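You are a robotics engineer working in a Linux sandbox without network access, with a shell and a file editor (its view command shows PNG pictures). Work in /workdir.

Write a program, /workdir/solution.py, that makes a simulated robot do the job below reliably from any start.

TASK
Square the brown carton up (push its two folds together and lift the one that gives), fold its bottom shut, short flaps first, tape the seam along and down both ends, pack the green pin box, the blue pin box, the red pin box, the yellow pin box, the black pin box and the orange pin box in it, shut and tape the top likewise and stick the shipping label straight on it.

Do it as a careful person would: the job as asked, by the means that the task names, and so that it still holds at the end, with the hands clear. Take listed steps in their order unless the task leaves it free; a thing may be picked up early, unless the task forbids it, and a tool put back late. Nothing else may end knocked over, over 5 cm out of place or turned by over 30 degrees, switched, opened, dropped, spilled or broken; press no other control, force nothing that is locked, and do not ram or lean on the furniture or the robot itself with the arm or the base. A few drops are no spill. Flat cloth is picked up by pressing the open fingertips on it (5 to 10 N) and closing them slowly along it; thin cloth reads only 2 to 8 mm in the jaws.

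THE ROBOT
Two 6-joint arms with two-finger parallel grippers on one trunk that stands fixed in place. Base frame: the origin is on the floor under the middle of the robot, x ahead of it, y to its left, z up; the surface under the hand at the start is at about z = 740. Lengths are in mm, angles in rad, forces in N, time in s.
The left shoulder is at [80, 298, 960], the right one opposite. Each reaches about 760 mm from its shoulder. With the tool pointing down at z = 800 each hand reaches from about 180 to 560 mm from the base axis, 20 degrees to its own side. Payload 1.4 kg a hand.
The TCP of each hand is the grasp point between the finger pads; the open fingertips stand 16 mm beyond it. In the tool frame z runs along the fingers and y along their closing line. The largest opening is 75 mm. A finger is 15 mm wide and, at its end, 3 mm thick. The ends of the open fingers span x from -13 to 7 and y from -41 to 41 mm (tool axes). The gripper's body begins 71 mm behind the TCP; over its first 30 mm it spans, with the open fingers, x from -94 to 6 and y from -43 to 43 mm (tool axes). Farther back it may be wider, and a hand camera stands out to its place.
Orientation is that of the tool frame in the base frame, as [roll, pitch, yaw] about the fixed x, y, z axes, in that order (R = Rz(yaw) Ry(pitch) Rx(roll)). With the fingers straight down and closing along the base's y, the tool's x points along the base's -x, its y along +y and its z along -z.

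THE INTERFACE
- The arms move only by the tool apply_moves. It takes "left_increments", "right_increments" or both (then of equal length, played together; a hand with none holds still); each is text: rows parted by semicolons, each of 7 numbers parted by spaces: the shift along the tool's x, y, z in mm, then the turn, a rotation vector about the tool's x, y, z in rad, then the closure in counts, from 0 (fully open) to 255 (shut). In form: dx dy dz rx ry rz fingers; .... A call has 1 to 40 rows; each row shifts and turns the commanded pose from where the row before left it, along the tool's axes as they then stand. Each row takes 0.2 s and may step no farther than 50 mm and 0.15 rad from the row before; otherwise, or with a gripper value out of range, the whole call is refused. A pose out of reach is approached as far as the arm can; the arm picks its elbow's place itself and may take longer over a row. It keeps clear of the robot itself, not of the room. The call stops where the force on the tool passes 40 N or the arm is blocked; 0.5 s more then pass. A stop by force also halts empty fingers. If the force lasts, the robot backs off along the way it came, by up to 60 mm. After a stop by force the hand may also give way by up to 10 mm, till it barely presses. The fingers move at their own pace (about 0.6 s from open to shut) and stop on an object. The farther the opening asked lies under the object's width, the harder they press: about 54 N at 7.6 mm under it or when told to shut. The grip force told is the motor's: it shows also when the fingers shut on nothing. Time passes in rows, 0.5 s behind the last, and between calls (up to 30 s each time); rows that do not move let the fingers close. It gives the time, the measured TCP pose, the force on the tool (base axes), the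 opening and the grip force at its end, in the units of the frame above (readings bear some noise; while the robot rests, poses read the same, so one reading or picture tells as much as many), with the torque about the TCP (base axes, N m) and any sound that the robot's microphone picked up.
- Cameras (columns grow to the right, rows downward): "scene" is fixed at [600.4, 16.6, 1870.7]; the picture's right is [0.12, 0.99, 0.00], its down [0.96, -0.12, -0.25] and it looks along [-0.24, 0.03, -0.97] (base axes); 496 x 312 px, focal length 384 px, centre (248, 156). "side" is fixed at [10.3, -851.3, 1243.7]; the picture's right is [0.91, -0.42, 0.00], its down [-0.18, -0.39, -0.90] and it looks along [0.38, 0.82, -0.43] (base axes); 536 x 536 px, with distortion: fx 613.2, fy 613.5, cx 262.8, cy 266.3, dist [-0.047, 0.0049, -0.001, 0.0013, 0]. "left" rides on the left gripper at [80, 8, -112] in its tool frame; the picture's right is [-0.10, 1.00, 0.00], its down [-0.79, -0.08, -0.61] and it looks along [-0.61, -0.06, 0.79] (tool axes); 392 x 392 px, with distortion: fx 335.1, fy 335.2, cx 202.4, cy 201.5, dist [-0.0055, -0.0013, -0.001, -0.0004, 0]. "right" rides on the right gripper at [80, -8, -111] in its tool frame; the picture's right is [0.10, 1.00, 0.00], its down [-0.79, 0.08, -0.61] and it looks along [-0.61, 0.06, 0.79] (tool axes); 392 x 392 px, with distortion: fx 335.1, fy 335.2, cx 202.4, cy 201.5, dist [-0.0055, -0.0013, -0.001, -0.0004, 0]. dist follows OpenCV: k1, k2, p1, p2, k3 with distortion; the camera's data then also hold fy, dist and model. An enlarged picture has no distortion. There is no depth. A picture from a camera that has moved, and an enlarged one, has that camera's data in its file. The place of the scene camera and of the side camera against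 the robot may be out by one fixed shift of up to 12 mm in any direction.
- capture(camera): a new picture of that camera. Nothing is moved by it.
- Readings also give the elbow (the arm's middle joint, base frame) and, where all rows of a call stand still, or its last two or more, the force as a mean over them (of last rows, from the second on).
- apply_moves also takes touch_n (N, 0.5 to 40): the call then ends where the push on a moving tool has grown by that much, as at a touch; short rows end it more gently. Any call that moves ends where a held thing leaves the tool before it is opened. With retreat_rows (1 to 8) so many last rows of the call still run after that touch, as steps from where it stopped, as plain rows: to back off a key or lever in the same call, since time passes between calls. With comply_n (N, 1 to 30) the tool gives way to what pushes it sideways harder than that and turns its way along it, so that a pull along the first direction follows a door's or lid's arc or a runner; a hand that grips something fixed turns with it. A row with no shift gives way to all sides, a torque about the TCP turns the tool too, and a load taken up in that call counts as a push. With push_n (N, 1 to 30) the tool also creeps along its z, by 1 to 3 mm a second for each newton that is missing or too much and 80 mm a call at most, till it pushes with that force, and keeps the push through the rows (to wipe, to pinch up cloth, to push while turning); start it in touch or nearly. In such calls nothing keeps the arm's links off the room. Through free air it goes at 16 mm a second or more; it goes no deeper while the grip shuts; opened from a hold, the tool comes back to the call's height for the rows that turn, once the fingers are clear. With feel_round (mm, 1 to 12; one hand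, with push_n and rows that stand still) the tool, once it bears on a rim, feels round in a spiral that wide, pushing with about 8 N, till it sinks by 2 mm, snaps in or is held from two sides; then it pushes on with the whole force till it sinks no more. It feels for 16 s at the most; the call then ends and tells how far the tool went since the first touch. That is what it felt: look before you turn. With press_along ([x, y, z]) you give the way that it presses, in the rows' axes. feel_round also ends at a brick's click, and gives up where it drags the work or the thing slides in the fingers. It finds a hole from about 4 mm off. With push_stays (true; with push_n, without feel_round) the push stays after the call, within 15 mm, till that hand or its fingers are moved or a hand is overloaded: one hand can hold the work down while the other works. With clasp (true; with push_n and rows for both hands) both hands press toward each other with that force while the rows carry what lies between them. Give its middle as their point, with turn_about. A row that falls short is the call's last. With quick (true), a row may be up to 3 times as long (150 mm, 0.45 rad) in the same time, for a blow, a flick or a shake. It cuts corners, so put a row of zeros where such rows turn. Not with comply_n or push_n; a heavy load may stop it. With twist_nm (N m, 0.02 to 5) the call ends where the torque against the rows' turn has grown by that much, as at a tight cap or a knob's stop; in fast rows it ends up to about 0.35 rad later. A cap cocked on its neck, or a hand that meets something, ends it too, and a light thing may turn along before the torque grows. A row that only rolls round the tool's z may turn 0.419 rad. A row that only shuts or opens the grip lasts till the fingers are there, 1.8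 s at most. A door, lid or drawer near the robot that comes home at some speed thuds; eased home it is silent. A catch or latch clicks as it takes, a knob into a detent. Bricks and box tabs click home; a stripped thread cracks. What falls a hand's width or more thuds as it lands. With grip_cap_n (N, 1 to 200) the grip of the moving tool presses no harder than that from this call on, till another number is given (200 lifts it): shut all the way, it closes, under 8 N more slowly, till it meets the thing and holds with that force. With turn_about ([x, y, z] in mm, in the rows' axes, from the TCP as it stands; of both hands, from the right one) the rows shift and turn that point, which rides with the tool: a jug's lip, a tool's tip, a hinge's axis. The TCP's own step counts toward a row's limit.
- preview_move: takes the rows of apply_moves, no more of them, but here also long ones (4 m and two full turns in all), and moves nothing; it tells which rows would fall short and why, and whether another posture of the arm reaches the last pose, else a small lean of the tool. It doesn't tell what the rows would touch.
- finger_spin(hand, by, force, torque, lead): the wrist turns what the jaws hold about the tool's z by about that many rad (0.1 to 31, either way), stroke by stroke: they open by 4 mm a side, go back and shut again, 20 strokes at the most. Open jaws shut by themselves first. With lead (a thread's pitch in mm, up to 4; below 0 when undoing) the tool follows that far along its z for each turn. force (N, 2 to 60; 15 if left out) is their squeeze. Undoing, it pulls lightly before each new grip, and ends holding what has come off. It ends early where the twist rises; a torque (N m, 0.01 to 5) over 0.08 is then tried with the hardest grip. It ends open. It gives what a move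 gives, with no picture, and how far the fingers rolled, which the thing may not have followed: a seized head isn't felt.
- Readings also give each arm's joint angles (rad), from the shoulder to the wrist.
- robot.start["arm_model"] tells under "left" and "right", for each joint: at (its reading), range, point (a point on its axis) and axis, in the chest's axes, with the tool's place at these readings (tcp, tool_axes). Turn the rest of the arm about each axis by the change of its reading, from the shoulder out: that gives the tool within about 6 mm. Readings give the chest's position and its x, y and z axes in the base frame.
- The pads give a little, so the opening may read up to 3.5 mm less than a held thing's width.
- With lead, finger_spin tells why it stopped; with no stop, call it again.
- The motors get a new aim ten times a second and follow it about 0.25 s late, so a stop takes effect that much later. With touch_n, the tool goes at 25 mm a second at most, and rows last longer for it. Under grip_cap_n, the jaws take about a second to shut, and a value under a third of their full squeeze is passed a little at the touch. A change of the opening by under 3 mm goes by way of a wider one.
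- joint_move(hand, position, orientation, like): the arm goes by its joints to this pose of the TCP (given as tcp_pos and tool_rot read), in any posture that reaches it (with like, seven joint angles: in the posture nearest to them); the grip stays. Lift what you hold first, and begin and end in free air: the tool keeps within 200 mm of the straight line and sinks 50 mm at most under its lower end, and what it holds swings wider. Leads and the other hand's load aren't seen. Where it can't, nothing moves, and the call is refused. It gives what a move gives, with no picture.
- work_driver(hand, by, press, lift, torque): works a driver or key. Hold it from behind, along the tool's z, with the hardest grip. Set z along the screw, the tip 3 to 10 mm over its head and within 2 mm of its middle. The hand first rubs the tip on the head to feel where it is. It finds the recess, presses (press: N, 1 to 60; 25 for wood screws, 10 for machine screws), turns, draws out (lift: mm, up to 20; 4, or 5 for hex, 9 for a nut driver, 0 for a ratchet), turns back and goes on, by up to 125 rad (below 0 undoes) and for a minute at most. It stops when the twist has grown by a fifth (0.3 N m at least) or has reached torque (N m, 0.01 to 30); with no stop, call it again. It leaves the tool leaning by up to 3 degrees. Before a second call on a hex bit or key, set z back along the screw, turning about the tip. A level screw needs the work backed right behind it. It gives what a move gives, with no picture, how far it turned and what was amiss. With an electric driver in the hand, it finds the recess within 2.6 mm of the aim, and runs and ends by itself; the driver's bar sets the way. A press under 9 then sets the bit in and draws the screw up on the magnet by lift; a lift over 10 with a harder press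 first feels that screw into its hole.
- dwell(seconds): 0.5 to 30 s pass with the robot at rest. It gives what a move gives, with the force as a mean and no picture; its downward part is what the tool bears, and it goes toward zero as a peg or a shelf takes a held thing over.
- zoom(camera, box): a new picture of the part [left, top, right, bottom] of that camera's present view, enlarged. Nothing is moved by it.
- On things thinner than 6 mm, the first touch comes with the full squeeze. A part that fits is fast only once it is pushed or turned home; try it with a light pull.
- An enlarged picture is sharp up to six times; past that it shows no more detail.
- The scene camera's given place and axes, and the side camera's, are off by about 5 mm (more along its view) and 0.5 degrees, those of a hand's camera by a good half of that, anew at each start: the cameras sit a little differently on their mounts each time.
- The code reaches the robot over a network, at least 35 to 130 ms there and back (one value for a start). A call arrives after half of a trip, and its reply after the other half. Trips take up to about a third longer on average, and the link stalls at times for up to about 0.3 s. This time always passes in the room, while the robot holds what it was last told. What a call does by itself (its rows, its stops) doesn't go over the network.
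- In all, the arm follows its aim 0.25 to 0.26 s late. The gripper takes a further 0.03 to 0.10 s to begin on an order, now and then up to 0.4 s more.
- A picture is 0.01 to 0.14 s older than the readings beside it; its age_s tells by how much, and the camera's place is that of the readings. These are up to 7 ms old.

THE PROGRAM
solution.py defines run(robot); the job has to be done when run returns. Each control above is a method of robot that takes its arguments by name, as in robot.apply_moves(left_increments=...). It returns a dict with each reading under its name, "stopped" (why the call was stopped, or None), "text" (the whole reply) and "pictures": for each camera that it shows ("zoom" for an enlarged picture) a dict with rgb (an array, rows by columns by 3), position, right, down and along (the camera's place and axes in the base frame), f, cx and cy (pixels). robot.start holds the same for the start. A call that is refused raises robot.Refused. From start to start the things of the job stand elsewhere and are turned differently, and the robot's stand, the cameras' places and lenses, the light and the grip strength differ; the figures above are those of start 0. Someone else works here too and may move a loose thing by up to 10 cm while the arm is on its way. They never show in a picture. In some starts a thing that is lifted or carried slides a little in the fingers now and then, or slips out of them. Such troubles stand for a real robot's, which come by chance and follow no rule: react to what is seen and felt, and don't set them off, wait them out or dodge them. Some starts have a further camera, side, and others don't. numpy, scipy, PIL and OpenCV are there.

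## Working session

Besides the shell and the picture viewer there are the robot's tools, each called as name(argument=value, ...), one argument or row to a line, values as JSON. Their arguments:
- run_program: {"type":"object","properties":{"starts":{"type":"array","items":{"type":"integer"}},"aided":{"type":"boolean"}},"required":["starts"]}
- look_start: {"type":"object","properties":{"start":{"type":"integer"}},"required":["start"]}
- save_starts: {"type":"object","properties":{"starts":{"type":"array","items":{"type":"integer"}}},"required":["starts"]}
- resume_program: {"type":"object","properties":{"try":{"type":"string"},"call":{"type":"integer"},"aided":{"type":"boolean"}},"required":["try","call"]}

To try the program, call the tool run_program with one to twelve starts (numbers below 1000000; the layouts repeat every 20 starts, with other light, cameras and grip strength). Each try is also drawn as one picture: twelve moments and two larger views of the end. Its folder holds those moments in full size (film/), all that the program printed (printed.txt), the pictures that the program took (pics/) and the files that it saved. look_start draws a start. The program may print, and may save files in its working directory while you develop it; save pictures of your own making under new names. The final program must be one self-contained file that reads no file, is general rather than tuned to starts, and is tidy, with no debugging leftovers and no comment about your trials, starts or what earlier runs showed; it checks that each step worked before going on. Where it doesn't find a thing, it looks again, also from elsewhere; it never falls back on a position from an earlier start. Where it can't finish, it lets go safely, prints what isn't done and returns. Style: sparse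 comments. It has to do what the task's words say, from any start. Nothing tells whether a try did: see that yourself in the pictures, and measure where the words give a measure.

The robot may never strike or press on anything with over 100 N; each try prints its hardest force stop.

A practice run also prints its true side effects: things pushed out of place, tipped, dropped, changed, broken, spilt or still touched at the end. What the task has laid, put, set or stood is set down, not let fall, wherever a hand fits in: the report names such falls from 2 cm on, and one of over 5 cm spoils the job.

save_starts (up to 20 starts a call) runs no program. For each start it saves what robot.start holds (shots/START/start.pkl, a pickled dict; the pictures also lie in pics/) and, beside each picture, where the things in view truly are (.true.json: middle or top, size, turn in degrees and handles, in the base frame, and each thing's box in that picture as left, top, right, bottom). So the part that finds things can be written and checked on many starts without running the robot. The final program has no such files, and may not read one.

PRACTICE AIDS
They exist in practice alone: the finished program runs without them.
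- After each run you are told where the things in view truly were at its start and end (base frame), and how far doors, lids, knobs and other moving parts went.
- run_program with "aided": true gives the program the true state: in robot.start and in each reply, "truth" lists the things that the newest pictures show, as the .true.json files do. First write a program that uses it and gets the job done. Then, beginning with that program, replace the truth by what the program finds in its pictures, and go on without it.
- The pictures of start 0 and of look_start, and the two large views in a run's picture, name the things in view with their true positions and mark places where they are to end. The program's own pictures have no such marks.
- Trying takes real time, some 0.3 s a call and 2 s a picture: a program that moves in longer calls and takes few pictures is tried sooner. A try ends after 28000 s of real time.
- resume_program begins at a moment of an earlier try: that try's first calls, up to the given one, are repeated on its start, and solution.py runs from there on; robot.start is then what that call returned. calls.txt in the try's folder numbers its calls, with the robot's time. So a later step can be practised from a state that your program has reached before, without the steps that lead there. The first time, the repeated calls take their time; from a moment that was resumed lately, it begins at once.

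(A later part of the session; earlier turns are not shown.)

```bash
cd /workdir; sed -n 1,380p src/g_carton.py
```

```text
# Heights over the table: the long flaps' hinge when the carton stands on its open flaps, and when upright.
HINGE_INVERTED, HINGE_UPRIGHT = 177.0, 99.0


def top_edges(z):
    return oblong(-82, 82, -112, 112, z)


def rim_edges(z):
    return [(*edge, name) for edge, name in zip(top_edges(z), ("right", "left", "near", "far"))]


def tube_edges(angle):
    """The opened carton on its long wall, the short walls at this angle."""
    v, z = -160 * math.cos(rad(angle)), 160 * math.sin(rad(angle)) + 8
    return (oblong(-128, 128, v - 111, v + 111, z) + [(u, u, v - 110, v + 110, z) for u in (-48, 48)]
            + [(-128, 128, 112, 112, 5)] * (angle < 70))


def ajar_edges(hinge):
    """The long flaps lean in by any angle."""
    return top_edges(hinge) + [(u, u, -110, 110, hinge + 80 * math.cos(a), name) for a in rad(np.arange(0, 60, 3))
                               for name, u in (("far", 82 - 80 * math.sin(a)), ("near", 80 * math.sin(a) - 82))]


def creased_edges(angles):
    """Bottom up, each short flap folded in by one of these angles."""
    return (rim_edges(256)[2:] + top_edges(176)[:2]
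            + [(-78, 78, *[s * (111 - 80 * math.sin(a))] * 2, 176 + 80 * math.cos(a), name)
               for s, name in ((1, "left"), (-1, "right")) for a in rad(angles)])


SQUARED = tube_edges(80)
INVERTED_OPEN, INVERTED_SHUT = rim_edges(256), top_edges(HINGE_INVERTED + 3)
CREASED, HALF_CREASED = creased_edges((60, 75, 87, 98, 108)), creased_edges((5, 14, 23, 32, 42))
ON_ITS_SIDE = oblong(-118, 61, -112, 112, 165) + [(-38, -38, -110, 110, 165)]
UPRIGHT_OPEN, UPRIGHT_SHUT = rim_edges(179), top_edges(HINGE_UPRIGHT + 3)
# Until its short flaps are folded in, the standing tube may be out of square by this much.
SKEWS = rad(np.arange(-9, 28, 3))


class Carton(Gun):
    """self.carton lies on the table under the carton's middle, y along its length."""

    def set_carton(self, C, edges):
        *plan, height = bounds(edges)
        self.carton, self.blocks["carton"] = C, [block(C, *plan, 0, height)]

    def locate(self, *shapes, busy=None, least=0.22):
        """Finds the carton from its edges, first turned as it should be; returns the shape that fits best."""
        self.set_carton(self.carton, shapes[0])
        self.park(*(arm for arm in (self.L, self.R) if arm is not busy))
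        middle, fits = at(self.carton, 150 * Z), []
        looks = [(110, 9, None, 0.07), (125, 36, None, 0), (125, 36, self.R, 0), (125, 36, self.L, 0)]
        for reach, turn, eye, more in [(30, 9, None, 0), (60, 18, None, 0)] if busy else looks:
            view = self.view_from(eye, middle, 330) if eye else self.scene_view(middle, 235 + 2.5 * turn)
            if eye:
                self.park(eye)
            for shape in shapes:
                loose = shape is INVERTED_OPEN or shape is HALF_CREASED
                score, C, skew = fit_carton(view, shape, self.carton, reach, turn, SKEWS if loose else [0])
                fits.append((score - 0.06 * loose, C, skew, shape))
            score, C, skew, shape = max(fits, key=lambda fit: fit[0])
            self.note("locate", shapes.index(shape), [f[0] for f in fits], deg(skew), C, view, shape)
            if score > least + more:
                self.set_carton(C, shape)
                self.skew = skew
                return shape
        raise Failed("the carton was not found as it should stand")

    def look_for_flat(self, reach):
        self.park(self.L, self.R)
        score, self.carton = find_flat([self.scene_view(at(self.carton, [0, -80, 0]), 270 + reach / 2)], self.carton, reach)
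        self.note("flat", score, self.carton)
        self.blocks["carton"] = flat_blocks(self.carton)

    def slide_flat(self):
        """Draws the flat carton, with two fingertips pressed on it, to where both folds are free."""
        for slack in (6, 12, 20):
            self.look_for_flat(110)
            here, there = self.carton, self.squaring_spot(slack)
            if there is here:
                return

            def pressing(option, F, z=9.0):
                return F @ tip([option[1], -80, z], option[2] * X - Z, -X)

            option, _ = best_of(itertools.product((self.R, self.L), (0, 35), (0.2, 0.5, 0.8)), lambda o, floor: self.ease(
                o[0], [pressing(o, F, z) for F in (here, there) for z in (35, 70)], ("arm",), floor))
            arm = option[0]
            arm.fingers = 0
            self.travel({arm: pressing(option, here, 70)})
            self.move({arm: pressing(option, here, 25)})
            self.settle(arm)
            arm.push(-6 * Z)
            self.move({arm: pressing(option, here)}, step=6, rest=1)
            arm.push(3 * unit(there[:3, 3] - here[:3, 3] + 1e-3 * X) - 6 * Z)
            self.move({arm: pressing(option, there)}, step=6, turn=0.03, rest=2)
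            arm.push()
            self.move({arm: [pressing(option, there, z) for z in (9, 70)]}, step=20)
            self.carton = there
        self.look_for_flat(60)

    def square(self):
        angles = (80, 62, 54, 46, 38, 30, 22)
        tubes = [tube_edges(a) for a in angles]
        self.angle = 0

        def step(attempt):
            if self.angle:
                self.angle = angles[tubes.index(self.locate(*tubes, least=0.18))]
                self.to_left_fold()
            else:
                self.slide_flat()
                self.open_flat(*((38, 27), (44, 29), (33, 29), (38, 31))[attempt % 4])
            self.break_in()
            self.locate(SQUARED, least=0.22)

        self.persist(step, 7)

    def to_left_fold(self):
        L = self.L
        L.fingers = 255
        self.travel({L: self.at_left_fold(135, 70)})
        self.move({L: self.at_left_fold(126, 18)})
        self.settle(L)
        self.move({L: [self.at_left_fold(v, self.low) for v in (124, 114)]}, step=5)

    def at_left_fold(self, v, z, tilt=38):
        return self.carton @ tip([20, v, z], vec(0.1, -math.tan(rad(tilt)), -1), -X)

    def open_flat(self, tilt, force):
        """Pushes the folds together and lifts the right one; the left hand stays at its fold."""
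        L, R, F = self.L, self.R, self.carton
        v = F[:3, 1]

        def left(y, z):
            return self.at_left_fold(y, z, tilt)

        def right(y, z):
            return F @ tip([15, y, z], vec(0.3, -0.05, -1), -X)

        def arc(angle):
            a = rad(angle)
            return right(-110 - 162 * math.cos(a) - 3 * math.sin(a), max(160 * math.sin(a) - 8, 0))

        def squeeze(f, angle=0.0):
            a = rad(0.42 * angle)
            L.push(-v * f * math.cos(a))
            R.push(f * (v * math.cos(a) - Z * math.sin(a)), vec(0, 0, 10))

        L.fingers = R.fingers = 255
        self.travel({L: left(126, 70), R: right(-286, 70)})
        self.move({L: left(126, 18), R: right(-286, 18)})
        self.settle(L, R)
        self.move({L: left(126, -3), R: right(-286, -3)}, step=5, rest=2)
        self.low, lift = L.where(F)[2] - 3, R.where(F)[2] + 3
        self.move({L: [left(y, self.low + up) for y, up in ((126, 9), (116, 5.5), (104, 4.5))],
                   R: [right(y, lift + up) for y, up in ((-286, 2), (-276, 0), (-264, 0))]}, step=5, rest=1)
        ends = L.where(F)[1], R.where(F)[1]
        self.note("met", L.where(F), R.where(F), L.force, R.force)
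        need(abs(ends[0] - ends[1] - 381) < 8, "the fingers are not at the carton's folds")
        F = self.carton = shifted(F, (np.mean(ends) + 81) * v)
        for f in (6, 12, 17):
            squeeze(f)
            self.move({L: left(112, self.low), R: right(-272, lift)}, step=3, rest=1)
            span = np.linalg.norm(L.where(F) - R.where(F))
            need(span > 368, "a finger slipped over the carton's fold")
        self.note("squeezed", self.low, lift, L.where(F), R.where(F), L.force, R.force)
        squeeze(force)
        self.move({L: L.aim, R: [right(-271, lift + 16), right(-270, lift + 30), right(-263, lift + 55)]}, step=3.5)
        self.note("lifted", span - np.linalg.norm(L.where(F) - R.where(F)), L.where(F), R.where(F), L.force, R.force)
        if not self.gave_way(span):
            L.push()
            R.push()
            self.move({L: left(114, self.low), R: right(-274, lift + 8)}, step=8)
            self.move({L: left(128, 8), R: right(-288, lift + 8)})
            raise Failed("the flat carton did not open")
        self.angle = 28
        for angle, f in ((27, 15), (33, 10), (45, 5), (60, 4), (75, 4), (95, 4)):
            squeeze(f, angle)
            self.move({L: L.aim, R: arc(angle)}, step=9)
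        self.note("upright", L.where(F), R.where(F))
        shift = L.where(F)[1] - 110
        L.push()
        R.push()
        self.move({L: left(113 + shift, self.low), R: [arc(a) for a in range(90, 19, -10)]}, step=15)
        self.move({R: shifted(R.aim, 25 * (Z - v))})
        self.set_carton(shifted(F, (shift - 2) * v), tube_edges(30))

    def gave_way(self, span):
        return span - np.linalg.norm(self.L.where(self.carton) - self.R.where(self.carton)) > 4.5

    def break_in(self):
        """Takes the raised fold between the right fingers and bends the creases well past square."""
        L, R, F = self.L, self.R, self.carton
        v, corner, inner = F[:3, 1], vec(0, -22, 2), vec(0, 22, 14)

        def arc(angle, tilt, up=0.0, out=0.0):
            a = rad(angle)
            place = [15, -111 - 160 * math.cos(a) - 3 * math.sin(a) - out, 160 * math.sin(a) + 6 + up]
            return F @ pose(axes(vec(0.2, math.tan(rad(tilt)), -1), -X), place) @ pose(None, -corner)

        R.fingers = counts(44)
        self.travel({R: arc(self.angle, 30, 45, 25)})
        self.settle(R, tolerance=3, tries=1)
        self.move({R: arc(self.angle, 30, -12, 16)}, step=15)
        for angle, up in zip(np.linspace(self.angle, 80, 5), (-12, -7, -3, 0, 0)):
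            a, f = rad(0.42 * angle), np.interp(angle, [30, 80], [6, 2])
            L.push(-v * f * math.cos(a))
            R.push(f * (v * math.cos(a) - Z * math.sin(a)), corner)
            self.move({L: self.at_left_fold(112, self.low), R: arc(angle, 30, up)}, step=8)
        L.push()
        R.push(v - 8 * Z, inner)
        self.move({L: self.at_left_fold(114, self.low), R: arc(86, 22)}, step=4, rest=2)
        self.note("top", L.where(F), R.where(F, corner), R.force)
        self.move({L: [self.at_left_fold(130, 20), self.at_left_fold(175, 90), self.at_left_fold(300, 190, 20)]}, step=25)
        for angle, down in ((100, 8), (115, 6), (130, 3), (140, 1)):
            R.push(v * (angle < 120) - down * Z, inner)
            self.move({R: [arc(angle - less, 22) for less in (10, 5, 0)]}, step=11, rest=2 * (angle == 140))
            self.note("past", angle, R.where(F, corner) - at(inv(F) @ R.aim, corner), R.force)
        bottomed = R.where(F, corner)[2] - at(inv(F) @ R.aim, corner)[2] > 4
        R.push()
        self.move({R: [arc(a, 26, 4) for a in range(140, 69, -10)]}, step=15, rest=1)
        self.move({R: shifted(R.aim, 50 * Z - 40 * v)})
        self.carton = shifted(F, 12 * v)
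        need(bottomed, "the carton's fold slipped from the fingers")

    def carry(self, path, rigid):
        """Clasps the end walls between the fingertips, at the first frame of a path, and follows the path.

        Unless rigid, the hands may roll on their tips on the way."""
        arms, shares = (self.L, self.R), np.linspace(0, 1, len(path))

        def hand(arm, option, M, out=0.0, up=0.0):
            lean, pitch, roll = rad(option)
            R = ry(-pitch) @ axes(arm.side * Y * math.cos(lean) - Z * math.sin(lean), -X) @ rz(roll)
            return shifted(M @ tip([0, -arm.side * (113 + out), 0], R[:, 2], R[:, 0]), up * Z)

        def choose(arm, ends, frames, near):
            def worth(option, floor):
                poses = [hand(arm, option, M, *away) for M in ends for away in ((22,), (36, 30))]
                cost = abs(np.subtract(option, near)) @ [0.005, 0.003 * (not rigid), 0.005]
                return self.ease(arm, poses + [hand(arm, option, M) for M in frames], ("arm", "carton"), floor + cost) - cost

            leans, rolls = ((35, 27, 45, 55, 20), (0,)) if rigid else ((68, 60, 50), (0, -25, 25))
            option, ease = best_of(itertools.product(leans, range(-20, 91, 5), rolls), worth)
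            self.note("clasp", option, ease)
            return np.array(option)

        self.L.fingers = self.R.fingers = 255
        if rigid:
            first = last = {arm: choose(arm, [path[0], path[-1]], path, (35, 70, 0)) for arm in arms}
        else:
            first = {arm: choose(arm, path[:1], path[:1], (60, 35, 0)) for arm in arms}
            last = {arm: choose(arm, path[-1:], path[-1:], first[arm]) for arm in arms}

        def hands(k, *away):
            return {arm: hand(arm, first[arm] + shares[k] * (last[arm] - first[arm]), path[k], *away) for arm in arms}

        def press(k, f):
            for arm in arms:
                arm.push(path[k][:3, 1] * arm.side * f + 0.6 * Z * (rigid and f > 0))

        self.travel(hands(0, 36, 30))
        self.move(hands(0, 22))
        self.settle(*arms)
        press(0, 6)
        self.move(hands(0), step=5, rest=2)
        self.note("clasped", *(arm.where(path[0]) for arm in arms))
        if not self.clasping(path[0]):
            press(0, 0)
            self.move(hands(0, 22), step=7)
            raise Failed("the hands did not meet the carton's ends")
        for k in range(1, len(path)):
            press(k, 6)
            self.move(hands(k), step=14, turn=0.09, rest=2 * (k == len(path) - 1))
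            self.note("way", k, *(arm.where(path[k]) for arm in arms), *(path[k][:3, :3].T @ arm.force for arm in arms),
                      *(deg(path[k][:3, :3].T @ rotvec(arm.now[:3, :3] @ arm.aim[:3, :3].T)) for arm in arms))
        self.note("carried", *(arm.where(path[-1]) for arm in arms))
        press(-1, 0)
        self.move(hands(-1, 22), step=7)
        self.move(hands(-1, 36, 30))
        for arm in arms:
            arm.push()

    def clasping(self, M):
        left, right = self.L.where(M)[1], self.R.where(M)[1]
        return abs(left - right - 227) < 13 and abs(left + right) < 24

    def slide_to(self, goal, height):
        self.carry([blend(self.carton, goal, s) @ pose(None, [-15, 0, height]) for s in np.linspace(0, 1, 5)], False)
        self.carton = goal

    def turn_over(self, held_at, clear, rests_at):
        """A quarter turn about the length; the end that faced the robot comes on top. Heights are of the clasp."""
        start, spot = self.carton @ pose(None, held_at), self.middle_spot
        up = level(min(spot[0, 3], 340), spot[1, 3], TABLE + clear)
        end = shifted(spot, rests_at * Z) @ pose(ry(math.pi / 2))
        path = [start, shifted(start, 30 * Z), up] + [up @ pose(ry(rad(a))) for a in (30, 60, 90)]
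        self.carry(path + [shifted(end, 18 * Z), end], True)
        self.carton = spot

    def draw_to(self, goal, shape, slack=1):
        """Slides the open carton over the table by one of its long flaps."""
        def step(attempt):
            self.locate(shape)
            for k in range(3):
                far, turn = gap_between(self.carton, goal)
                if far < slack * (7 + 3 * k) and turn < slack * rad(3 + k):
                    return
                self.draw(goal, shape[0][4])
                self.locate(shape)

        self.persist(step)

    def draw(self, goal, rim):
        L = self.L
        path = [blend(self.carton, goal, s) for s in np.linspace(0, 1, 5)]

        def pinching(option, C, up=0.0):
            u, v, lean = option
            return C @ tip([u, v, rim - 22 + up], rx(-rad(lean)) @ -Z, Y)

        def worth(option, floor):
            poses = [pinching(option, C, up) for C, up in [(path[0], 42), (path[-1], 60)] + [(C, 0) for C in path]]
            cost = option[1] / 400 + 0.4 * (option[0] < 0) + 0.1 * (option[2] > 40)
            return self.ease(L, poses, ("arm", "carton"), floor + cost) - cost

        option, ease = best_of(itertools.product((81.5, -81.5), (0, 40, 80), (35, 20, 50)), worth)
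        self.note("clasp", option, ease)
        L.fingers = counts(40)
        self.travel({L: pinching(option, path[0], 42)})
        self.settle(L)
        self.move({L: pinching(option, path[0])}, step=15)
        self.grip(L, 0)
        self.note("drawing", L.gap)
        need(self.holds(L, 3, 2), "the fingers missed the flap")
        self.move({L: [pinching(option, C) for C in path]}, step=14, turn=0.07, rest=2)
        self.settle(L, tries=2)
        self.grip(L, 40)
        self.move({L: pinching(option, goal, 60)})
        self.carton = goal

    def tip_up(self):
        """Pinches the near flap of the top wall and tips the open tube onto its far end."""
        C, spot = self.carton, self.standing_spot

        def tilted(angle, up=22.0):
            a, F = rad(angle), blend(C, shifted(spot, 8 * Y), angle / 90)
            F[0, 3] = np.interp(angle, [0, 12, 45, 90], [C[0, 3], max(C[0, 3], 335), max(spot[0, 3], 340), spot[0, 3]])
            return F @ pose(ry(a), (128 * math.sin(a) + 82 * math.cos(a) + up) * Z) @ pose(None, -82 * Z)

        def pinching(option, F, bend):
            arm, v, yaw, _ = option
            way = rz(arm.side * rad(yaw))
            return F @ pose(ry(rad(bend)), [-48, v - 28, 162]) @ tip([-50, 0, 0], way[:, 0], -arm.side * way[:, 1])

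        def way_in(option):
            T = pinching(option, C, option[3])
            return [shifted(T @ pose(None, -back * Z), up * Z) for back, up in ((50, 15), (34, -7), (0, -7), (0, 0))]

        def way_up(option):
            return [pinching(option, tilted(*t), 6) for t in (
                (option[3] - 4, 12), (35,), (50,), (65,), (80,), (90,), (90, 2))]

        def worth(option, floor):
            arm, cost, poses = option[0], option[3] / 60 + abs(option[1]) / 600, way_in(option)
            ease = min(0.8, outside(placed(poses[2], HULL[HULL[:, 2] < -50]), self.blocks["carton"]) / 10)
            if ease > floor + cost:
                ease = min(ease, self.ease(arm, poses + way_up(option), ("arm", "carton"), floor + cost))
            return ease - cost

        self.L.fingers = self.R.fingers = 0
        option, ease = best_of(itertools.product(
            (self.R, self.L), (0, 30, -30, 60, -60), (30, 45, 20), (20, 25, 30, 35)), worth)
        arm, poses = option[0], way_in(option)
        self.note("clasp", arm.name, option[1:], ease)
```

```bash
cd /workdir; sed -n 380,700p src/g_carton.py
```

```text
        self.note("clasp", arm.name, option[1:], ease)
        self.travel({arm: poses[0]})
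        self.settle(arm)
        self.move({arm: poses[1:]}, step=12)
        self.grip(arm, 0)
        self.note("drawing", arm.gap)
        need(self.holds(arm, 3, 2), "the fingers missed the flap")
        arm.push(Z)
        for k, T in enumerate(way_up(option)):
            self.move({arm: T}, step=14, turn=0.07)
            self.note("way", k, arm.gap, at(inv(T), arm.now[:3, 3]), arm.force)
        arm.push()
        self.move({arm: pinching(option, tilted(90, 0), 0)}, rest=2)
        self.note("carried", arm.gap)
        need(self.holds(arm, 3, 2), "the flap slipped from the fingers")
        self.grip(arm, 40)
        self.move({arm: shifted(arm.aim @ pose(None, -40 * Z), 30 * Z)})
        self.set_carton(spot, INVERTED_OPEN)

    def true_up(self):
        """Pinches both long flaps of the standing tube and slides its walls square."""
        arms, shares = (self.L, self.R), np.linspace(0, 1, 5)
        path = [(blend(self.carton, self.standing_spot, s), (1 - 1.05 * s) * self.skew) for s in shares]

        def pinching(arm, option, k, up=0.0):
            (u, (v, lean), pitch), (C, skew) = option, path[k]
            way = ry(-rad(pitch)) @ rx(arm.side * rad(lean))
            return C @ tip(at(skewed(skew), [u, -arm.side * v, 234 + up]), way @ -Z, way @ Y * -arm.side)

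        def choose(arm, u):
            def worth(option, floor):
                cost = abs(option[1][1] - 35) / 200 + option[2] / 40
                poses = [pinching(arm, option, *place) for place in ((0, 40), (0,), (-1,), (-1, 45))]
                return self.ease(arm, poses, ("arm", "carton"), floor + cost) - cost

            return best_of(itertools.product([u], ((70, 35), (85, 20), (55, 50), (35, 60)), (0, 7, 14)), worth)

        def hands(k, up=0.0):
            return {arm: pinching(arm, chosen[arm][0], k, up) for arm in arms}

        chosen, ease = best_of([{arm: choose(arm, arm.side * u) for arm in arms} for u in (81.5, -81.5)],
                               lambda pair, _: min(worth for _, worth in pair.values()))
        self.note("clasp", list(chosen.values()), ease)
        self.L.fingers = self.R.fingers = counts(44)
        self.travel(hands(0, 40))
        self.settle(*arms)
        self.move(hands(0), step=15)
        self.grip(arms, 0)
        self.note("drawing", self.L.gap, self.R.gap)
        need(all(self.holds(arm, 3, 2) for arm in arms), "the fingers missed a long flap")
        self.move({arm: [hands(k)[arm] for k in range(len(path))] for arm in arms}, step=8, turn=0.05, rest=2)
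        self.settle(*arms, tries=2)
        self.grip(arms, 44)
        self.move(hands(-1, 45))
        self.set_carton(self.standing_spot, INVERTED_OPEN)

    def stand_inverted(self):
        def step(attempt):
            if not attempt or self.locate(SQUARED, INVERTED_OPEN) is SQUARED:
                self.tip_up()
                self.locate(INVERTED_OPEN)

        self.persist(step)

    def stand_upright(self):
        """From where it stands on its open flaps, by two quarter turns."""
        def to_middle(_):
            self.locate(INVERTED_SHUT)
            self.slide_to(self.middle_spot, 150)

        def first_turn(attempt):
            if self.locate(INVERTED_SHUT, *[ON_ITS_SIDE][:attempt]) is INVERTED_SHUT:
                self.turn_over(118 * Z, 170, 81)
                self.locate(ON_ITS_SIDE)

        def second_turn(attempt):
            if not attempt or self.locate(ON_ITS_SIDE, UPRIGHT_OPEN) is ON_ITS_SIDE:
                self.turn_over(vec(-12, 0, 83), 145, 71)
                self.locate(UPRIGHT_OPEN)

        for step in (to_middle, first_turn, second_turn):
            self.persist(step)

    def fold_bottom_shorts(self):
        def step(attempt):
            if attempt:
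                self.locate(HALF_CREASED, CREASED)
            for _ in range(3):
                if abs(self.skew) > rad(3.5) or gap_between(self.carton, self.standing_spot)[0] > 40:
                    self.true_up()
                    self.locate(*[HALF_CREASED, CREASED] if attempt else [INVERTED_OPEN])
            self.crease_shorts()
            need(self.locate(CREASED, INVERTED_OPEN) is CREASED, "the short flaps do not stay down")

        self.persist(step)

    def crease_shorts(self):
        """Folds both short flaps right in and pinches their creases, so that they stay down."""
        arms = self.L, self.R
        M = shifted(self.carton, (HINGE_INVERTED - 4) * Z)

        def hand(arm, pitch, y, z):
            """y and z: the inner fingertip. The hands lean apart."""
            way = rx(arm.side * rad(np.interp(z, [-25, 10], [4, 9]))) @ ry(-rad(pitch))
            return M @ tip(vec(0.9 * pitch - 40, -arm.side * y, z) - 37.5 * arm.side * way[:, 1], way @ -Z, -X)

        pitches = {arm: best_of((8, 14, 20), lambda p, _: self.ease(
            arm, [hand(arm, p, y, z) for y, z in ((145, 62), (46, 35), (46, -25))], ("arm", "carton")))[0] for arm in arms}

        def hands(*places):
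            return {arm: [hand(arm, pitches[arm], *p) for p in places] for arm in arms}

        self.L.fingers = self.R.fingers = 0
        self.travel({arm: p[0] for arm, p in hands((145, 62)).items()})
        self.settle(*arms)
        self.move(hands((122, 62)), step=12)
        for a, b in ((0, 40), (40, 80)):
            for arm in arms:
                arm.push(M[:3, :3] @ rx(-arm.side * rad(b - 20)) @ (3 * arm.side * Y))
            self.move(hands(*[(110 + 7 * math.cos(t) - 62 * math.sin(t), 62 * math.cos(t) + 3 * math.sin(t))
                              for t in rad(np.linspace(a, b, 4))]), step=8)
            self.note("shorts", b)
        for arm in arms:
            arm.push(-3 * Z)
        self.move(hands((46, 3), (48, -25), (58, -26)), step=10, rest=2)
        self.grip(arms, 8)
        self.hold(*arms)
        self.note("creased", self.L.gap, self.R.gap)
        self.grip(arms, 75)
        for arm in arms:
            arm.push()
        self.move(hands((48, -25), (46, 30), (145, 45)))

    def on_far_flap(self, hinge, angle, lean, opening, radius, out, v, along=None):
        """The left hand, its outer finger on the far long flap; lean is the hand's own angle about the hinge."""
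        flap, hand = ry(-rad(angle)), ry(-rad(lean))
        place = vec(80, v, hinge) + flap @ vec(3 + out, 0, radius) - opening / 2 * hand[:, 0]
        return self.carton @ tip(place, -hand[:, 2] - (along or np.interp(v, [40, 85], [0.7, 0.45])) * Y, Y)

    def near_flap_hand(self, hinge, v, backing):
        """Gives poses of the right hand on the near long flap, leaning so that it clears that flap and the robot."""
        R = self.R
        places = [(0, -8, 20, 45), (0, -15, 0, 45), (0, 20, 10, 70)] if backing else [(0, 66, 24, 95), (0, 66, 0, 95)]

        def hand(option, angle, radius, out=0.0, back=100):
            lean, along, roll = option
            place = vec(-80, v - back, hinge) + ry(rad(angle)) @ vec(-6 - out, 0, radius)
            way = vec(math.tan(rad(lean - angle / 9)), along, -1)
            return self.carton @ tip(place, way, -X) @ pose(rz(rad(roll)))

        def worth(option, floor):
            cost = abs(np.subtract(option, (55, 0.7, 0))) @ [0.004, 0.2, 0.002]
            poses = [hand(option, *p) for p in places + [(0, 66, 10, 95), (45, 63), (90, 60)]]
            ease = self.ease(R, poses, ("arm", "carton"), floor + cost)
            if ease > floor + cost:
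                flap = [block(self.carton, -83, -80, -110, 110, hinge, hinge + 80)]
                balls = R.balls(R.ik(poses[1]))
                ease = min(ease, 0.5 + outside(balls[15:22], flap) / 10, between(balls, self.L.balls()) / 30)
            return ease - cost

        option, ease = best_of(itertools.product((55, 47, 40, 33), (0.7, 0.35, 1.1, 1.6), (0, -45, 45, -90, 90)), worth)
        self.note("clasp", option, ease)
        return lambda *place: hand(option, *place)

    def fold_far_flap(self, hinge, v, along):
        """Bends the far long flap in a pinch, which pushes the carton nowhere."""
        L = self.L
        L.fingers = counts(40)
        self.travel({L: self.on_far_flap(hinge, 0, 0, 3, 105, 0, v, along)})
        self.settle(L)
        self.move({L: self.on_far_flap(hinge, 0, 0, 3, 60, 0, v, along)}, step=15)
        self.grip(L, 0)
        self.note("pinch", L.gap)
        need(self.holds(L, 3, 2), "the fingers missed the far flap")
        L.push(-5 * Z)
        self.move({L: [self.on_far_flap(hinge, a, a, 3, 60, 0, v, along) for a in (10, 20, 30, 40, 58)]}, turn=0.09, rest=2)
        self.bent = True
        self.note("far55")

    def splay(self, hinge):
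        """Bends both long flaps a little outward: one that leans in bars the short flaps' way."""
        L = self.L

        def pinching(side, option, angle, up=0.0):
            flap = self.carton @ pose(ry(side * rad(angle)), [81.5 * side, option[0], hinge])
            return flap @ tip([0, 0, 58 + up], rx(-rad(option[1])) @ -Z, Y)

        for side in (-1, 1):
            L.fingers = counts(44)
            option, ease = best_of(itertools.product((0, 40, 70), (35, 20, 50)), lambda o, floor: self.ease(
                L, [pinching(side, o, *place) for place in ((-4, 42), (-4,), (14,))], ("arm", "carton"), floor))
            self.note("clasp", option, ease)
            self.travel({L: pinching(side, option, -4, 42)})
            self.settle(L)
            self.move({L: pinching(side, option, -4)}, step=15)
            self.grip(L, 0)
            self.move({L: pinching(side, option, 14)}, turn=0.06, rest=2)
            self.move({L: pinching(side, option, 3)}, turn=0.06)
            self.grip(L, 44)
            self.move({L: pinching(side, option, 0, 60)})
            self.note("splayed")

    def shut_bottom(self):
        self.fold_far_flap(HINGE_INVERTED, 40, 0.7)
        self.shut_longs(HINGE_INVERTED, 40, True)

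    def shut_top(self):
        """The right fingers hold both short flaps down until the far long flap lies over them."""
        L, R, C = self.L, self.R, self.carton

        def on_short(arm, angle, radius, out=0.0, y=None):
            place = vec(-32 * arm.side, -110 * arm.side, HINGE_UPRIGHT - 4) + rx(-arm.side * rad(angle)) @ vec(
                0, -arm.side * (6 + out), radius)
            if arm is L:
                return C @ tip(place, vec(0, -1.2, -1), Y)
            return C @ tip([place[0], place[1] if y is None else y, place[2] - 3 * (angle >= 90)], vec(0.42, 0, -1), -X)

        def arcs(*angles, out=0.0):
            return {L: [on_short(L, a * 1.1, 58 - a / 12, out) for a in angles], R: [on_short(R, a, 68, out) for a in angles]}

        if self.barred:
            self.splay(HINGE_UPRIGHT)
        L.fingers = R.fingers = 255
        self.travel({arm: p[0] for arm, p in arcs(0, out=28).items()})
        self.settle(L, R)
        self.move(arcs(0, out=4), step=12)
        for a, b in ((0, 28), (28, 55), (55, 90)):
            for arm in (L, R):
                arm.push(C[:3, :3] @ rx(-arm.side * rad(b - 15)) @ (3 * arm.side * Y))
            self.move(arcs(*np.linspace(a, b, 3)), step=8)
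            lag = (L.where(C) - R.where(C) - at(inv(C) @ L.aim, TIP) + at(inv(C) @ R.aim, TIP))[1]
            self.note("lag", b, lag)
            self.barred = lag > 32
            need(not self.barred, "the short flaps do not fold in")
        self.note("shorts", L.where(C), R.where(C))
        for opening in (25, 50, 75):
            R.fingers = counts(opening)
            R.push(-3 * Z)
            self.move({R: on_short(R, 90, 68, 0, -42 + 0.56 * opening)}, step=7)
        self.settle(R, tolerance=3, tries=1)
        self.note("across", L.where(C), R.where(C))
        R.push(-6 * Z)
        L.push()
        self.move({L: [on_short(L, 90, 50, 12), shifted(on_short(L, 90, 30, 60), 30 * C[:3, 1])], R: R.aim})
        self.note("held", R.where(C))
        self.fold_far_flap(HINGE_UPRIGHT, 85, 1.1)
        R.push()
        self.move({R: [shifted(R.aim, C[:3, :3] @ vec(*d)) for d in ((-10, 0, 22), (-22, -50, 70), (-40, -90, 100))]})
        self.shut_longs(HINGE_UPRIGHT, 85, True)

    def shut_longs(self, hinge, v, pinched):
        """The far flap is bent already; the left hand ends holding both long flaps down.

        The empty carton would slide, so the right hand backs it."""
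        L, R, C = self.L, self.R, self.carton[:3, :3]
        empty = hinge == HINGE_INVERTED

        def far(angle, lean, opening, radius=60, out=0.0):
            return self.on_far_flap(hinge, angle, lean, opening, radius, out, v,
                                    np.interp(lean, [10, 58], [0.45, 1.1]) if v > 60 else 0.7)

        if not pinched:
            L.fingers = 255
            self.travel({L: far(15, 10, 0, 66, 20)})
        R.fingers = 255
        near = self.near_flap_hand(hinge, v, empty)
        self.travel({R: near(0, -8, 20, 45) if empty else near(0, 66, 24, 95)})
        if empty:
            self.move({R: near(0, -15, -1, 45)}, step=8, rest=2)
            R.push(C @ vec(2.5, 0, 0))
        L.push(C @ vec(-2.5, 0, -7) * (1 if pinched else 0.5))
        if pinched:
            L.fingers = counts(36)
            self.move({L: [far(60, 52, 18), far(63, 40, 36), far(70, 25, 36)], R: R.aim}, turn=0.12, step=10, rest=1)
            L.fingers = counts(58)
        else:
            self.move({L: [far(a, 10, 0, 64, 3) for a in (15, 35, 55, 70)], R: R.aim}, step=10, rest=1)
        opening = 58 if pinched else 0
        L.push(-9 * Z)
        R.push()
        self.move({L: [far(80, 10, opening), far(90, -5, opening)], R: R.aim}, turn=0.12, step=10, rest=1)
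        self.note("far80", L.where(self.carton))
        need(self.lies_at(L, hinge + 8, 13), "the far flap did not go down")
        L.fingers = 255
        L.push(-15 * Z)
        self.move({L: [far(90, -10, opening / 2, 56, 3), far(90, -15, 0, 54, 3)], R: R.aim}, turn=0.12, step=10, rest=3)
        self.note("far90", L.where(self.carton))
        need(self.lies_at(L, hinge + 4), "the far flap does not lie flat")
        self.move({R: [near(0, 20, 10, 70)] * empty + [near(0, 66, 10, 95)]})
        for a, b, f in ((0, 30, 4), (30, 60, 5), (60, 90, 9)):
            force = ry(rad(b)) @ X * f * (1 if empty else 1.25)
            R.push(C @ force)
            L.push(C @ vec(-0.7 * force[0], 0, -20 if b < 90 else -16))
            self.move({R: [near(t, 66 - t / 15) for t in np.linspace(a, b, 4)], L: L.aim}, step=8, rest=2)
        for f in (14, 18):
            if not self.lies_at(R, hinge, 7):
                R.push(-f * Z)
                self.move({R: R.aim}, rest=3)
        self.note("near90", L.where(self.carton), R.where(self.carton))
        need(self.lies_at(R, hinge + 2, 10) and R.where(self.carton)[0] > -50, "the near flap does not lie flat")
        L.fingers = counts(50)
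        self.move({L: [far(90, lean, opening, 54, 3) for lean, opening in ((-14, 25), (-8, 50), (0, 50))]}, step=8, rest=2)
        R.push()
        self.move({R: shifted(R.aim, C @ vec(-70, -15, 35))})

    def check_shut(self, hinge):
        self.note("shut", self.L.where(self.carton))
        need(self.lies_at(self.L, hinge + 4), "the long flaps do not lie flat")
        self.locate(top_edges(hinge + 3) + [(0, 0, -110, 110, hinge + 3)], busy=self.L, least=0.13)

    def lies_at(self, arm, height, tolerance=8.0):
        return abs(arm.where(self.carton)[2] - height) < tolerance
```

```bash
cd /workdir; cat src/h_tape.py src/j_label.py; cat build.py
```

```text
TAIL, END_LEAN = 52.0, 52.0
ON_WALL, ON_TOP, IN_AIR = vec(0.5, 0, 0.6), vec(0.5, 0.6, 0), vec(0.6, 0.6, 0.6)


class Taping(Carton):
    def gun_on(self, top, s, h, lean):
        """The tool with the gun's roller s along the seam and h over the top, the handle leaning forward."""
        lean = rad(lean)
        nose, back = -(Z * math.cos(lean) + Y * math.sin(lean)), Z * math.sin(lean) - Y * math.cos(lean)
        return self.carton @ pose(np.column_stack([nose, back, np.cross(nose, back)]), [0, s, top + h]) @ self.grasp

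    def roll(self, s, h, lean, force=(0, 0), free=IN_AIR, **options):
        """Moves the roller, pressing along and up; what it lags by in the free directions is added to the next move."""
        R, C, roller = self.R, self.carton, inv(self.grasp)[:3, 3]
        R.push(C[:3, :3] @ vec(0, *force), roller)
        self.move({R: shifted(self.gun_on(self.top, s, h, lean), C[:3, :3] @ self.lag)}, **{"step": 6, **options})
        place = R.where(C, roller) - self.top * Z
        self.lag = np.clip(self.lag + free * (vec(0, s, h) - place), -14, 14)
        self.note("roll", s, h, place, self.lag, self.heard.count("rip"))
        return place

    def pinning(self, poses):
        """Where the left fingertips can press on the far flap while the gun passes these poses."""
        L, R = self.L, self.R
        passing = np.vstack([R.balls(R.ik(T)) for T in poses])
        passing[np.arange(len(passing)) % (len(passing) // len(poses)) > 27, 3] -= 30

        def hand(option, up=0.0):
            v, inward, along, turn = option
            return self.carton @ tip([62, v, self.top + up], vec(-inward, -along, -1), rz(rad(turn)) @ Y)

        def worth(option, floor):
            value = min(1.0, min(L.margin(hand(option, up)) for up in (0, 30)) / 0.12)
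            if value > floor:
                value = min(value, (between(L.balls(L.ik(hand(option))), passing) - 15) / 45)
            return min(value, self.ease(L, [hand(option, up) for up in (0, 34)], ("arm", "carton"), floor)) if value > floor else value

        option, ease = best_of(itertools.product((20, -20, 55, -60, 90), (0.5, 0.8, 1.1, 1.5, 1.9), (0.4, 0.8, 0, 1.3, -0.3),
                                                 (0, 45, -45, -90, 90)), worth)
        self.note("clasp", option, ease)
        return hand(option), hand(option, 30)

    def pin(self):
        """The left hand makes way for the gun and holds the carton down by its far edge."""
        L = self.L
        L.push()
        self.move({L: shifted(L.aim, self.carton[:3, :3] @ vec(0, 15, 22))}, step=12)
        L.fingers = 255
        pin, over = self.pinning([self.gun_on(self.top, *e) for e in (
            (-55, 12, 14), (0, 12, 20), (50, 12, 32), (105, 12, END_LEAN), (128, 5, END_LEAN), (128, -TAIL, END_LEAN),
            (133, -TAIL, 36))])
        self.travel({L: over})
        self.move({L: pin}, step=10)
        L.push(-22 * Z)
        self.move({L: pin}, rest=2)

    def start_strip(self):
        """Feels for the top, then lays tape up the right end wall and onto the seam. Corners are passed unloaded."""
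        R = self.R
        self.lag = np.zeros(3)
        R.push()
        self.travel({R: self.gun_on(self.top, -100, 70, 12)})
        self.move({R: self.gun_on(self.top, -92, 26, 12)})
        self.settle(R)
        self.roll(-92, 12, 12, (0, -1.5), ON_TOP, step=4, rest=1)
        above = self.roll(-92, 12, 12, (0, -2), ON_TOP, rest=1)[2] - 11.5
        need(abs(above) < 12, "the roller did not meet the flaps")
        self.grasp = shifted(self.grasp, -above * X)
        for s, h in ((-100, 28), (-145, 20), (-145, -TAIL)):
            self.roll(s, h, 12, step=14, free=IN_AIR * (h < 0))
        self.heard = ""
        self.roll(-127, -TAIL, 12, free=ON_WALL)
        self.lag[1] = 0
        wall = self.roll(-125, -TAIL, 12, (6.5, 0), ON_WALL, rest=3)[1]
        self.carton = shifted(self.carton, (wall + 123.5) * self.carton[:3, 1])
        self.roll(-125, -38, 12, (6.5, 1.5), ON_WALL, step=4)
        self.heard = self.heard.replace("snap", "")
        for h in (-25, -13):
            self.roll(-125, h, 12, (6.5, 1.5), ON_WALL, step=4)
        self.note("wall")
        for s, h, force, free in ((-125, -13, (3, 0.7), ON_WALL), (-125, -13, (0.3, 0), ON_WALL), (-124, 6, (0, 0), ON_WALL),
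                                  (-114, 15, (0, 0), IN_AIR), (-104, 15, (0, 0), IN_AIR)):
            self.roll(s, h, 12, force, free)
        self.lag[2] = 0
        self.roll(-104, 12, 12, (0, -2), ON_TOP)
        self.roll(-104, 12, 12, (0, -6.5), ON_TOP, rest=2)
        for s in (-80, -55):
            self.roll(s, 12, 12, (1, -6.5), ON_TOP)
        need("snap" not in self.heard and self.heard.count("rip") > 2, "the tape did not take")

    def end_strip(self):
        """Runs on along the seam and down the left end wall, and tips the blade onto the tape."""
        for s, lean in ((-15, 18), (25, 26), (55, 38), (80, 50), (93, END_LEAN), (103, END_LEAN)):
            self.roll(s, 12, lean, (0.9, -6.5), ON_TOP, step=7)
        self.note("laid")
        for s, h, force, free in ((103, 12, (0.4, -3), ON_TOP), (103, 12, (0, -0.3), ON_TOP), (120, 12, (0, 0), ON_TOP),
                                  (130, 2, (0, 0), IN_AIR), (130, -10, (0, 0), IN_AIR)):
            self.roll(s, h, END_LEAN, force, free)
        self.lag[1] = 0
        self.roll(127, -10, END_LEAN, (-2, 0), ON_WALL)
        self.roll(127, -10, END_LEAN, (-6.5, 0), ON_WALL, rest=2)
        for h in (-26, -42):
            self.roll(127, h, END_LEAN, (-6.5, -1.3), ON_WALL, step=4)
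        whole = "snap" not in self.heard and self.heard.count("rip") > 10
        self.heard = ""
        self.roll(127, -TAIL - 2, END_LEAN, (-6.5, -1.3), ON_WALL, step=4)
        self.note("down")
        for lean in (42, 36, 30):
            if "snap" not in self.heard or lean == 42:
                self.roll(127, -TAIL, lean, (-4, 0), ON_WALL, turn=0.05, rest=2)
        whole &= "snap" in self.heard
        self.roll(138, -TAIL, 36)
        self.roll(150, -10, 22, step=14)
        self.roll(150, 60, 5, step=20)
        self.R.push()
        self.note("ended", whole)
        need(whole, "the tape did not come off in one piece")

    def tape(self, top):
        """The left hand is holding both long flaps down."""
        L, self.top = self.L, top
        self.take_gun([self.taping_grasp])
        self.start_strip()
        self.note("started")
        self.pin()
        self.end_strip()
        L.push()
        self.move({L: shifted(L.aim, 30 * Z)})
        self.park(L)

    def seal(self, hinge, v, shape, shut):
        """Shuts the flaps and tapes them; after a mishap it goes on from the flaps that are bent by then."""
        self.bent = self.barred = False

        def step(_):
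            if self.bent:
                self.locate(ajar_edges(hinge))
                if max(np.divide(gap_between(self.carton, self.work_spot), (22, rad(9)))) > 1:
                    self.slide_to(self.work_spot, hinge - 30)
                    self.locate(ajar_edges(hinge))
                self.shut_longs(hinge, v, False)
            else:
                self.draw_to(self.work_spot, shape)
                shut()
            self.check_shut(hinge)
            self.tape(hinge + 3)

        self.persist(step, 7)
        self.put_gun_down()

    def seal_bottom(self):
        self.seal(HINGE_INVERTED, 40, CREASED, self.shut_bottom)

    def seal_top(self):
        self.seal(HINGE_UPRIGHT, 85, UPRIGHT_OPEN, self.shut_top)


LABEL_ACROSS, LAYING_PITCH = -34.0, 28
LABEL_BALLS = np.array([[x, 0, z, 22] for x in (-20, 20) for z in (45, 90)], float)


def label_hand(frame, y, z, pitch, swing):
    """The fingers one above the other, pitched down along the label's length and swung within its plane."""
    R = rx(-rad(pitch)) @ rz(rad(swing))
    return frame @ tip([0.7 * swing, y, z], R @ Y, -R @ X)


def peeling(label, pitch, swing):
    at_end = label_hand(label, -43, -4, pitch, swing)
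    return [at_end @ pose(None, -back * Z) for back in (40, 22, 0)] + [
        label_hand(label, y, z, pitch, swing) for y, z in ((-38, 6), (-46, 20), (-52, 55), (-45, 115))]


class Labelling(Packing):
    def look_for_label(self):
        middle = self.label[:3, 3]
        self.park(self.R)
        self.set_label(self.seek("label", find_label, middle, (160, 160), [self.scene_view(middle, 220)]))

    def label_pinch(self):
        """The pitch and swing with which the right hand best gets at the label, and how easily."""
        def worth(option, floor):
            cost = (option[0] - 45) / 50 + abs(option[1]) / 60
            return min(0.7, self.ease(self.R, peeling(self.label, *option), ("arm", "label", "feeder"), floor + cost)) - cost

        self.R.fingers = counts(30)
        return best_of(itertools.product((45, 52, 60), (0, 8, -8, 15, -15, 22)), worth)

    def take_label(self):
        """Pinches the end that juts out of the feeder and peels the label off."""
        R = self.R
        self.look_for_label()
        (pitch, swing), ease = self.label_pinch()
        self.note("clasp", pitch, swing, ease)
        poses = peeling(self.label, pitch, swing)
        self.travel({R: poses[0]})
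        self.move({R: poses[1]})
        self.settle(R)
        self.move({R: poses[2]}, step=8)
        self.settle(R, tolerance=1.2)
        self.note("at end", R.where(self.label), R.force)
        self.move({R: poses[3]}, step=4)
        self.grip(R, 0)
        self.note("pinched", R.where(self.label), R.force, R.gap)
        self.move({R: poses[4:]}, step=7)
        R.held = LABEL_BALLS
        return swing

    def on_label(self, top, v, z):
        return top @ tip([0, v, z], vec(0, -0.6, -1), Y)

    def dab(self, top, *places):
        """Presses the label on with the left fingertips; wiping would drag it."""
        L = self.L
        L.fingers = counts(40)
        if L.where(top)[2] > 20:
            self.travel({L: self.on_label(top, places[0], 50)})
            self.settle(L)
        for v in places:
            L.push()
            self.move({L: [self.on_label(top, y, z) for y, z in ((L.where(top)[1], 16), (v, 16), (v, 4))]}, step=12)
            L.push(-7 * Z)
            self.move({L: self.on_label(top, v, 2)}, rest=2)

    def lay_label(self, top, swing):
        """Lays the free end on first; the left fingers hold it down while the right ones let go."""
        R = self.R

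        def right(*places):
            return [label_hand(top, y, z, LAYING_PITCH, swing) for y, z in places]

        self.travel({R: right((-20, 110))[0]})
        feeder = self.label[:3, 3]
        need(find_label(self.scene_view(feeder, 220), feeder, (100, 100)) is None, "the label stayed on its feeder")
        self.move({R: right((-18, 80))})
        self.settle(R)
        self.move({R: right((-18, 58), (-28, 36), (-36, 18), (-40, 9))}, step=5, rest=2)
        R.held = None
        self.note("lying", R.where(top), R.force)
        self.dab(top, 42, 24, 8)
        self.note("pressed", self.L.where(top))
        self.grip(R, 10)
        self.move({R: right((-62, 10), (-90, 12), (-130, 60))}, step=6)
        self.move({R: right((-165, 115))})

    def label_on(self, top):
        score, label = fit_edges([self.scene_view(top[:3, 3], 160)], LABEL_EDGES, top, 30, spread_of(12, 1), 1.0)
        self.note("label", score, inv(top) @ label)
        return label if score > 0.42 else None

    def ready_label(self):
        self.persist(lambda _: (self.locate(UPRIGHT_SHUT), self.slide_to(self.middle_spot, 65)))
        self.look_for_label()
        parked, ease = self.gun, self.label_pinch()[1]
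        self.set_gun(self.gun_home)
        in_the_way = self.label_pinch()[1] > ease + 0.15
        self.set_gun(parked)
        if in_the_way:
            self.return_gun()

    def stick_label(self):
        def place():
            self.locate(UPRIGHT_SHUT)
            return self.carton @ pose(None, [LABEL_ACROSS, 0, HINGE_UPRIGHT + 3])

        def step(attempt):
            top = place()
            lying = self.label_on(top) if attempt else None
            if lying is None:
                self.lay_label(top, self.take_label())
                self.dab(top, -6, -20, -34, -48)
            else:
                self.dab(lying, *(np.linspace(42, -46, 6) + 2 * attempt))
            self.L.push()
            self.move({self.L: shifted(self.L.aim, 45 * Z)})
            self.note("wiped")

        self.persist(step, 4)
        del self.blocks["label"]
        top = place()
        lying = self.label_on(top)
        need(lying is not None and gap_between(top, lying)[1] < rad(6), "the label does not lie straight on the carton")

    def return_gun(self):
        if self.gun_home is not None and max(np.divide(gap_between(self.gun, self.gun_home), (42, 0.2))) > 1:
            self.move_gun(self.handy_spot(self.gun_home, (0, 10, 20, 30)))
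import ast,glob,re,sys
s=''.join(open(f).read() for f in sorted(glob.glob('/workdir/src/*.py')))
lines=s.split('\n');drop=set()
for n in ast.walk(ast.parse(s)):
    if isinstance(n,ast.Expr) and isinstance(n.value,ast.Call) and getattr(n.value.func,'attr','')=='note': drop|=set(range(n.lineno-1,n.end_lineno))
    if isinstance(n,ast.FunctionDef) and n.name=='note': drop|=set(range(n.lineno-1,n.end_lineno+1))
s='\n'.join(l for i,l in enumerate(lines) if i not in drop)
s=re.sub(r'except Failed as trouble:(\n\s+if attempt ==)',r'except Failed:\1',s)
ast.parse(s);open(sys.argv[1] if len(sys.argv)>1 else '/workdir/solution.py','w').write(s);print(len(s.split('\n')),'lines')
```

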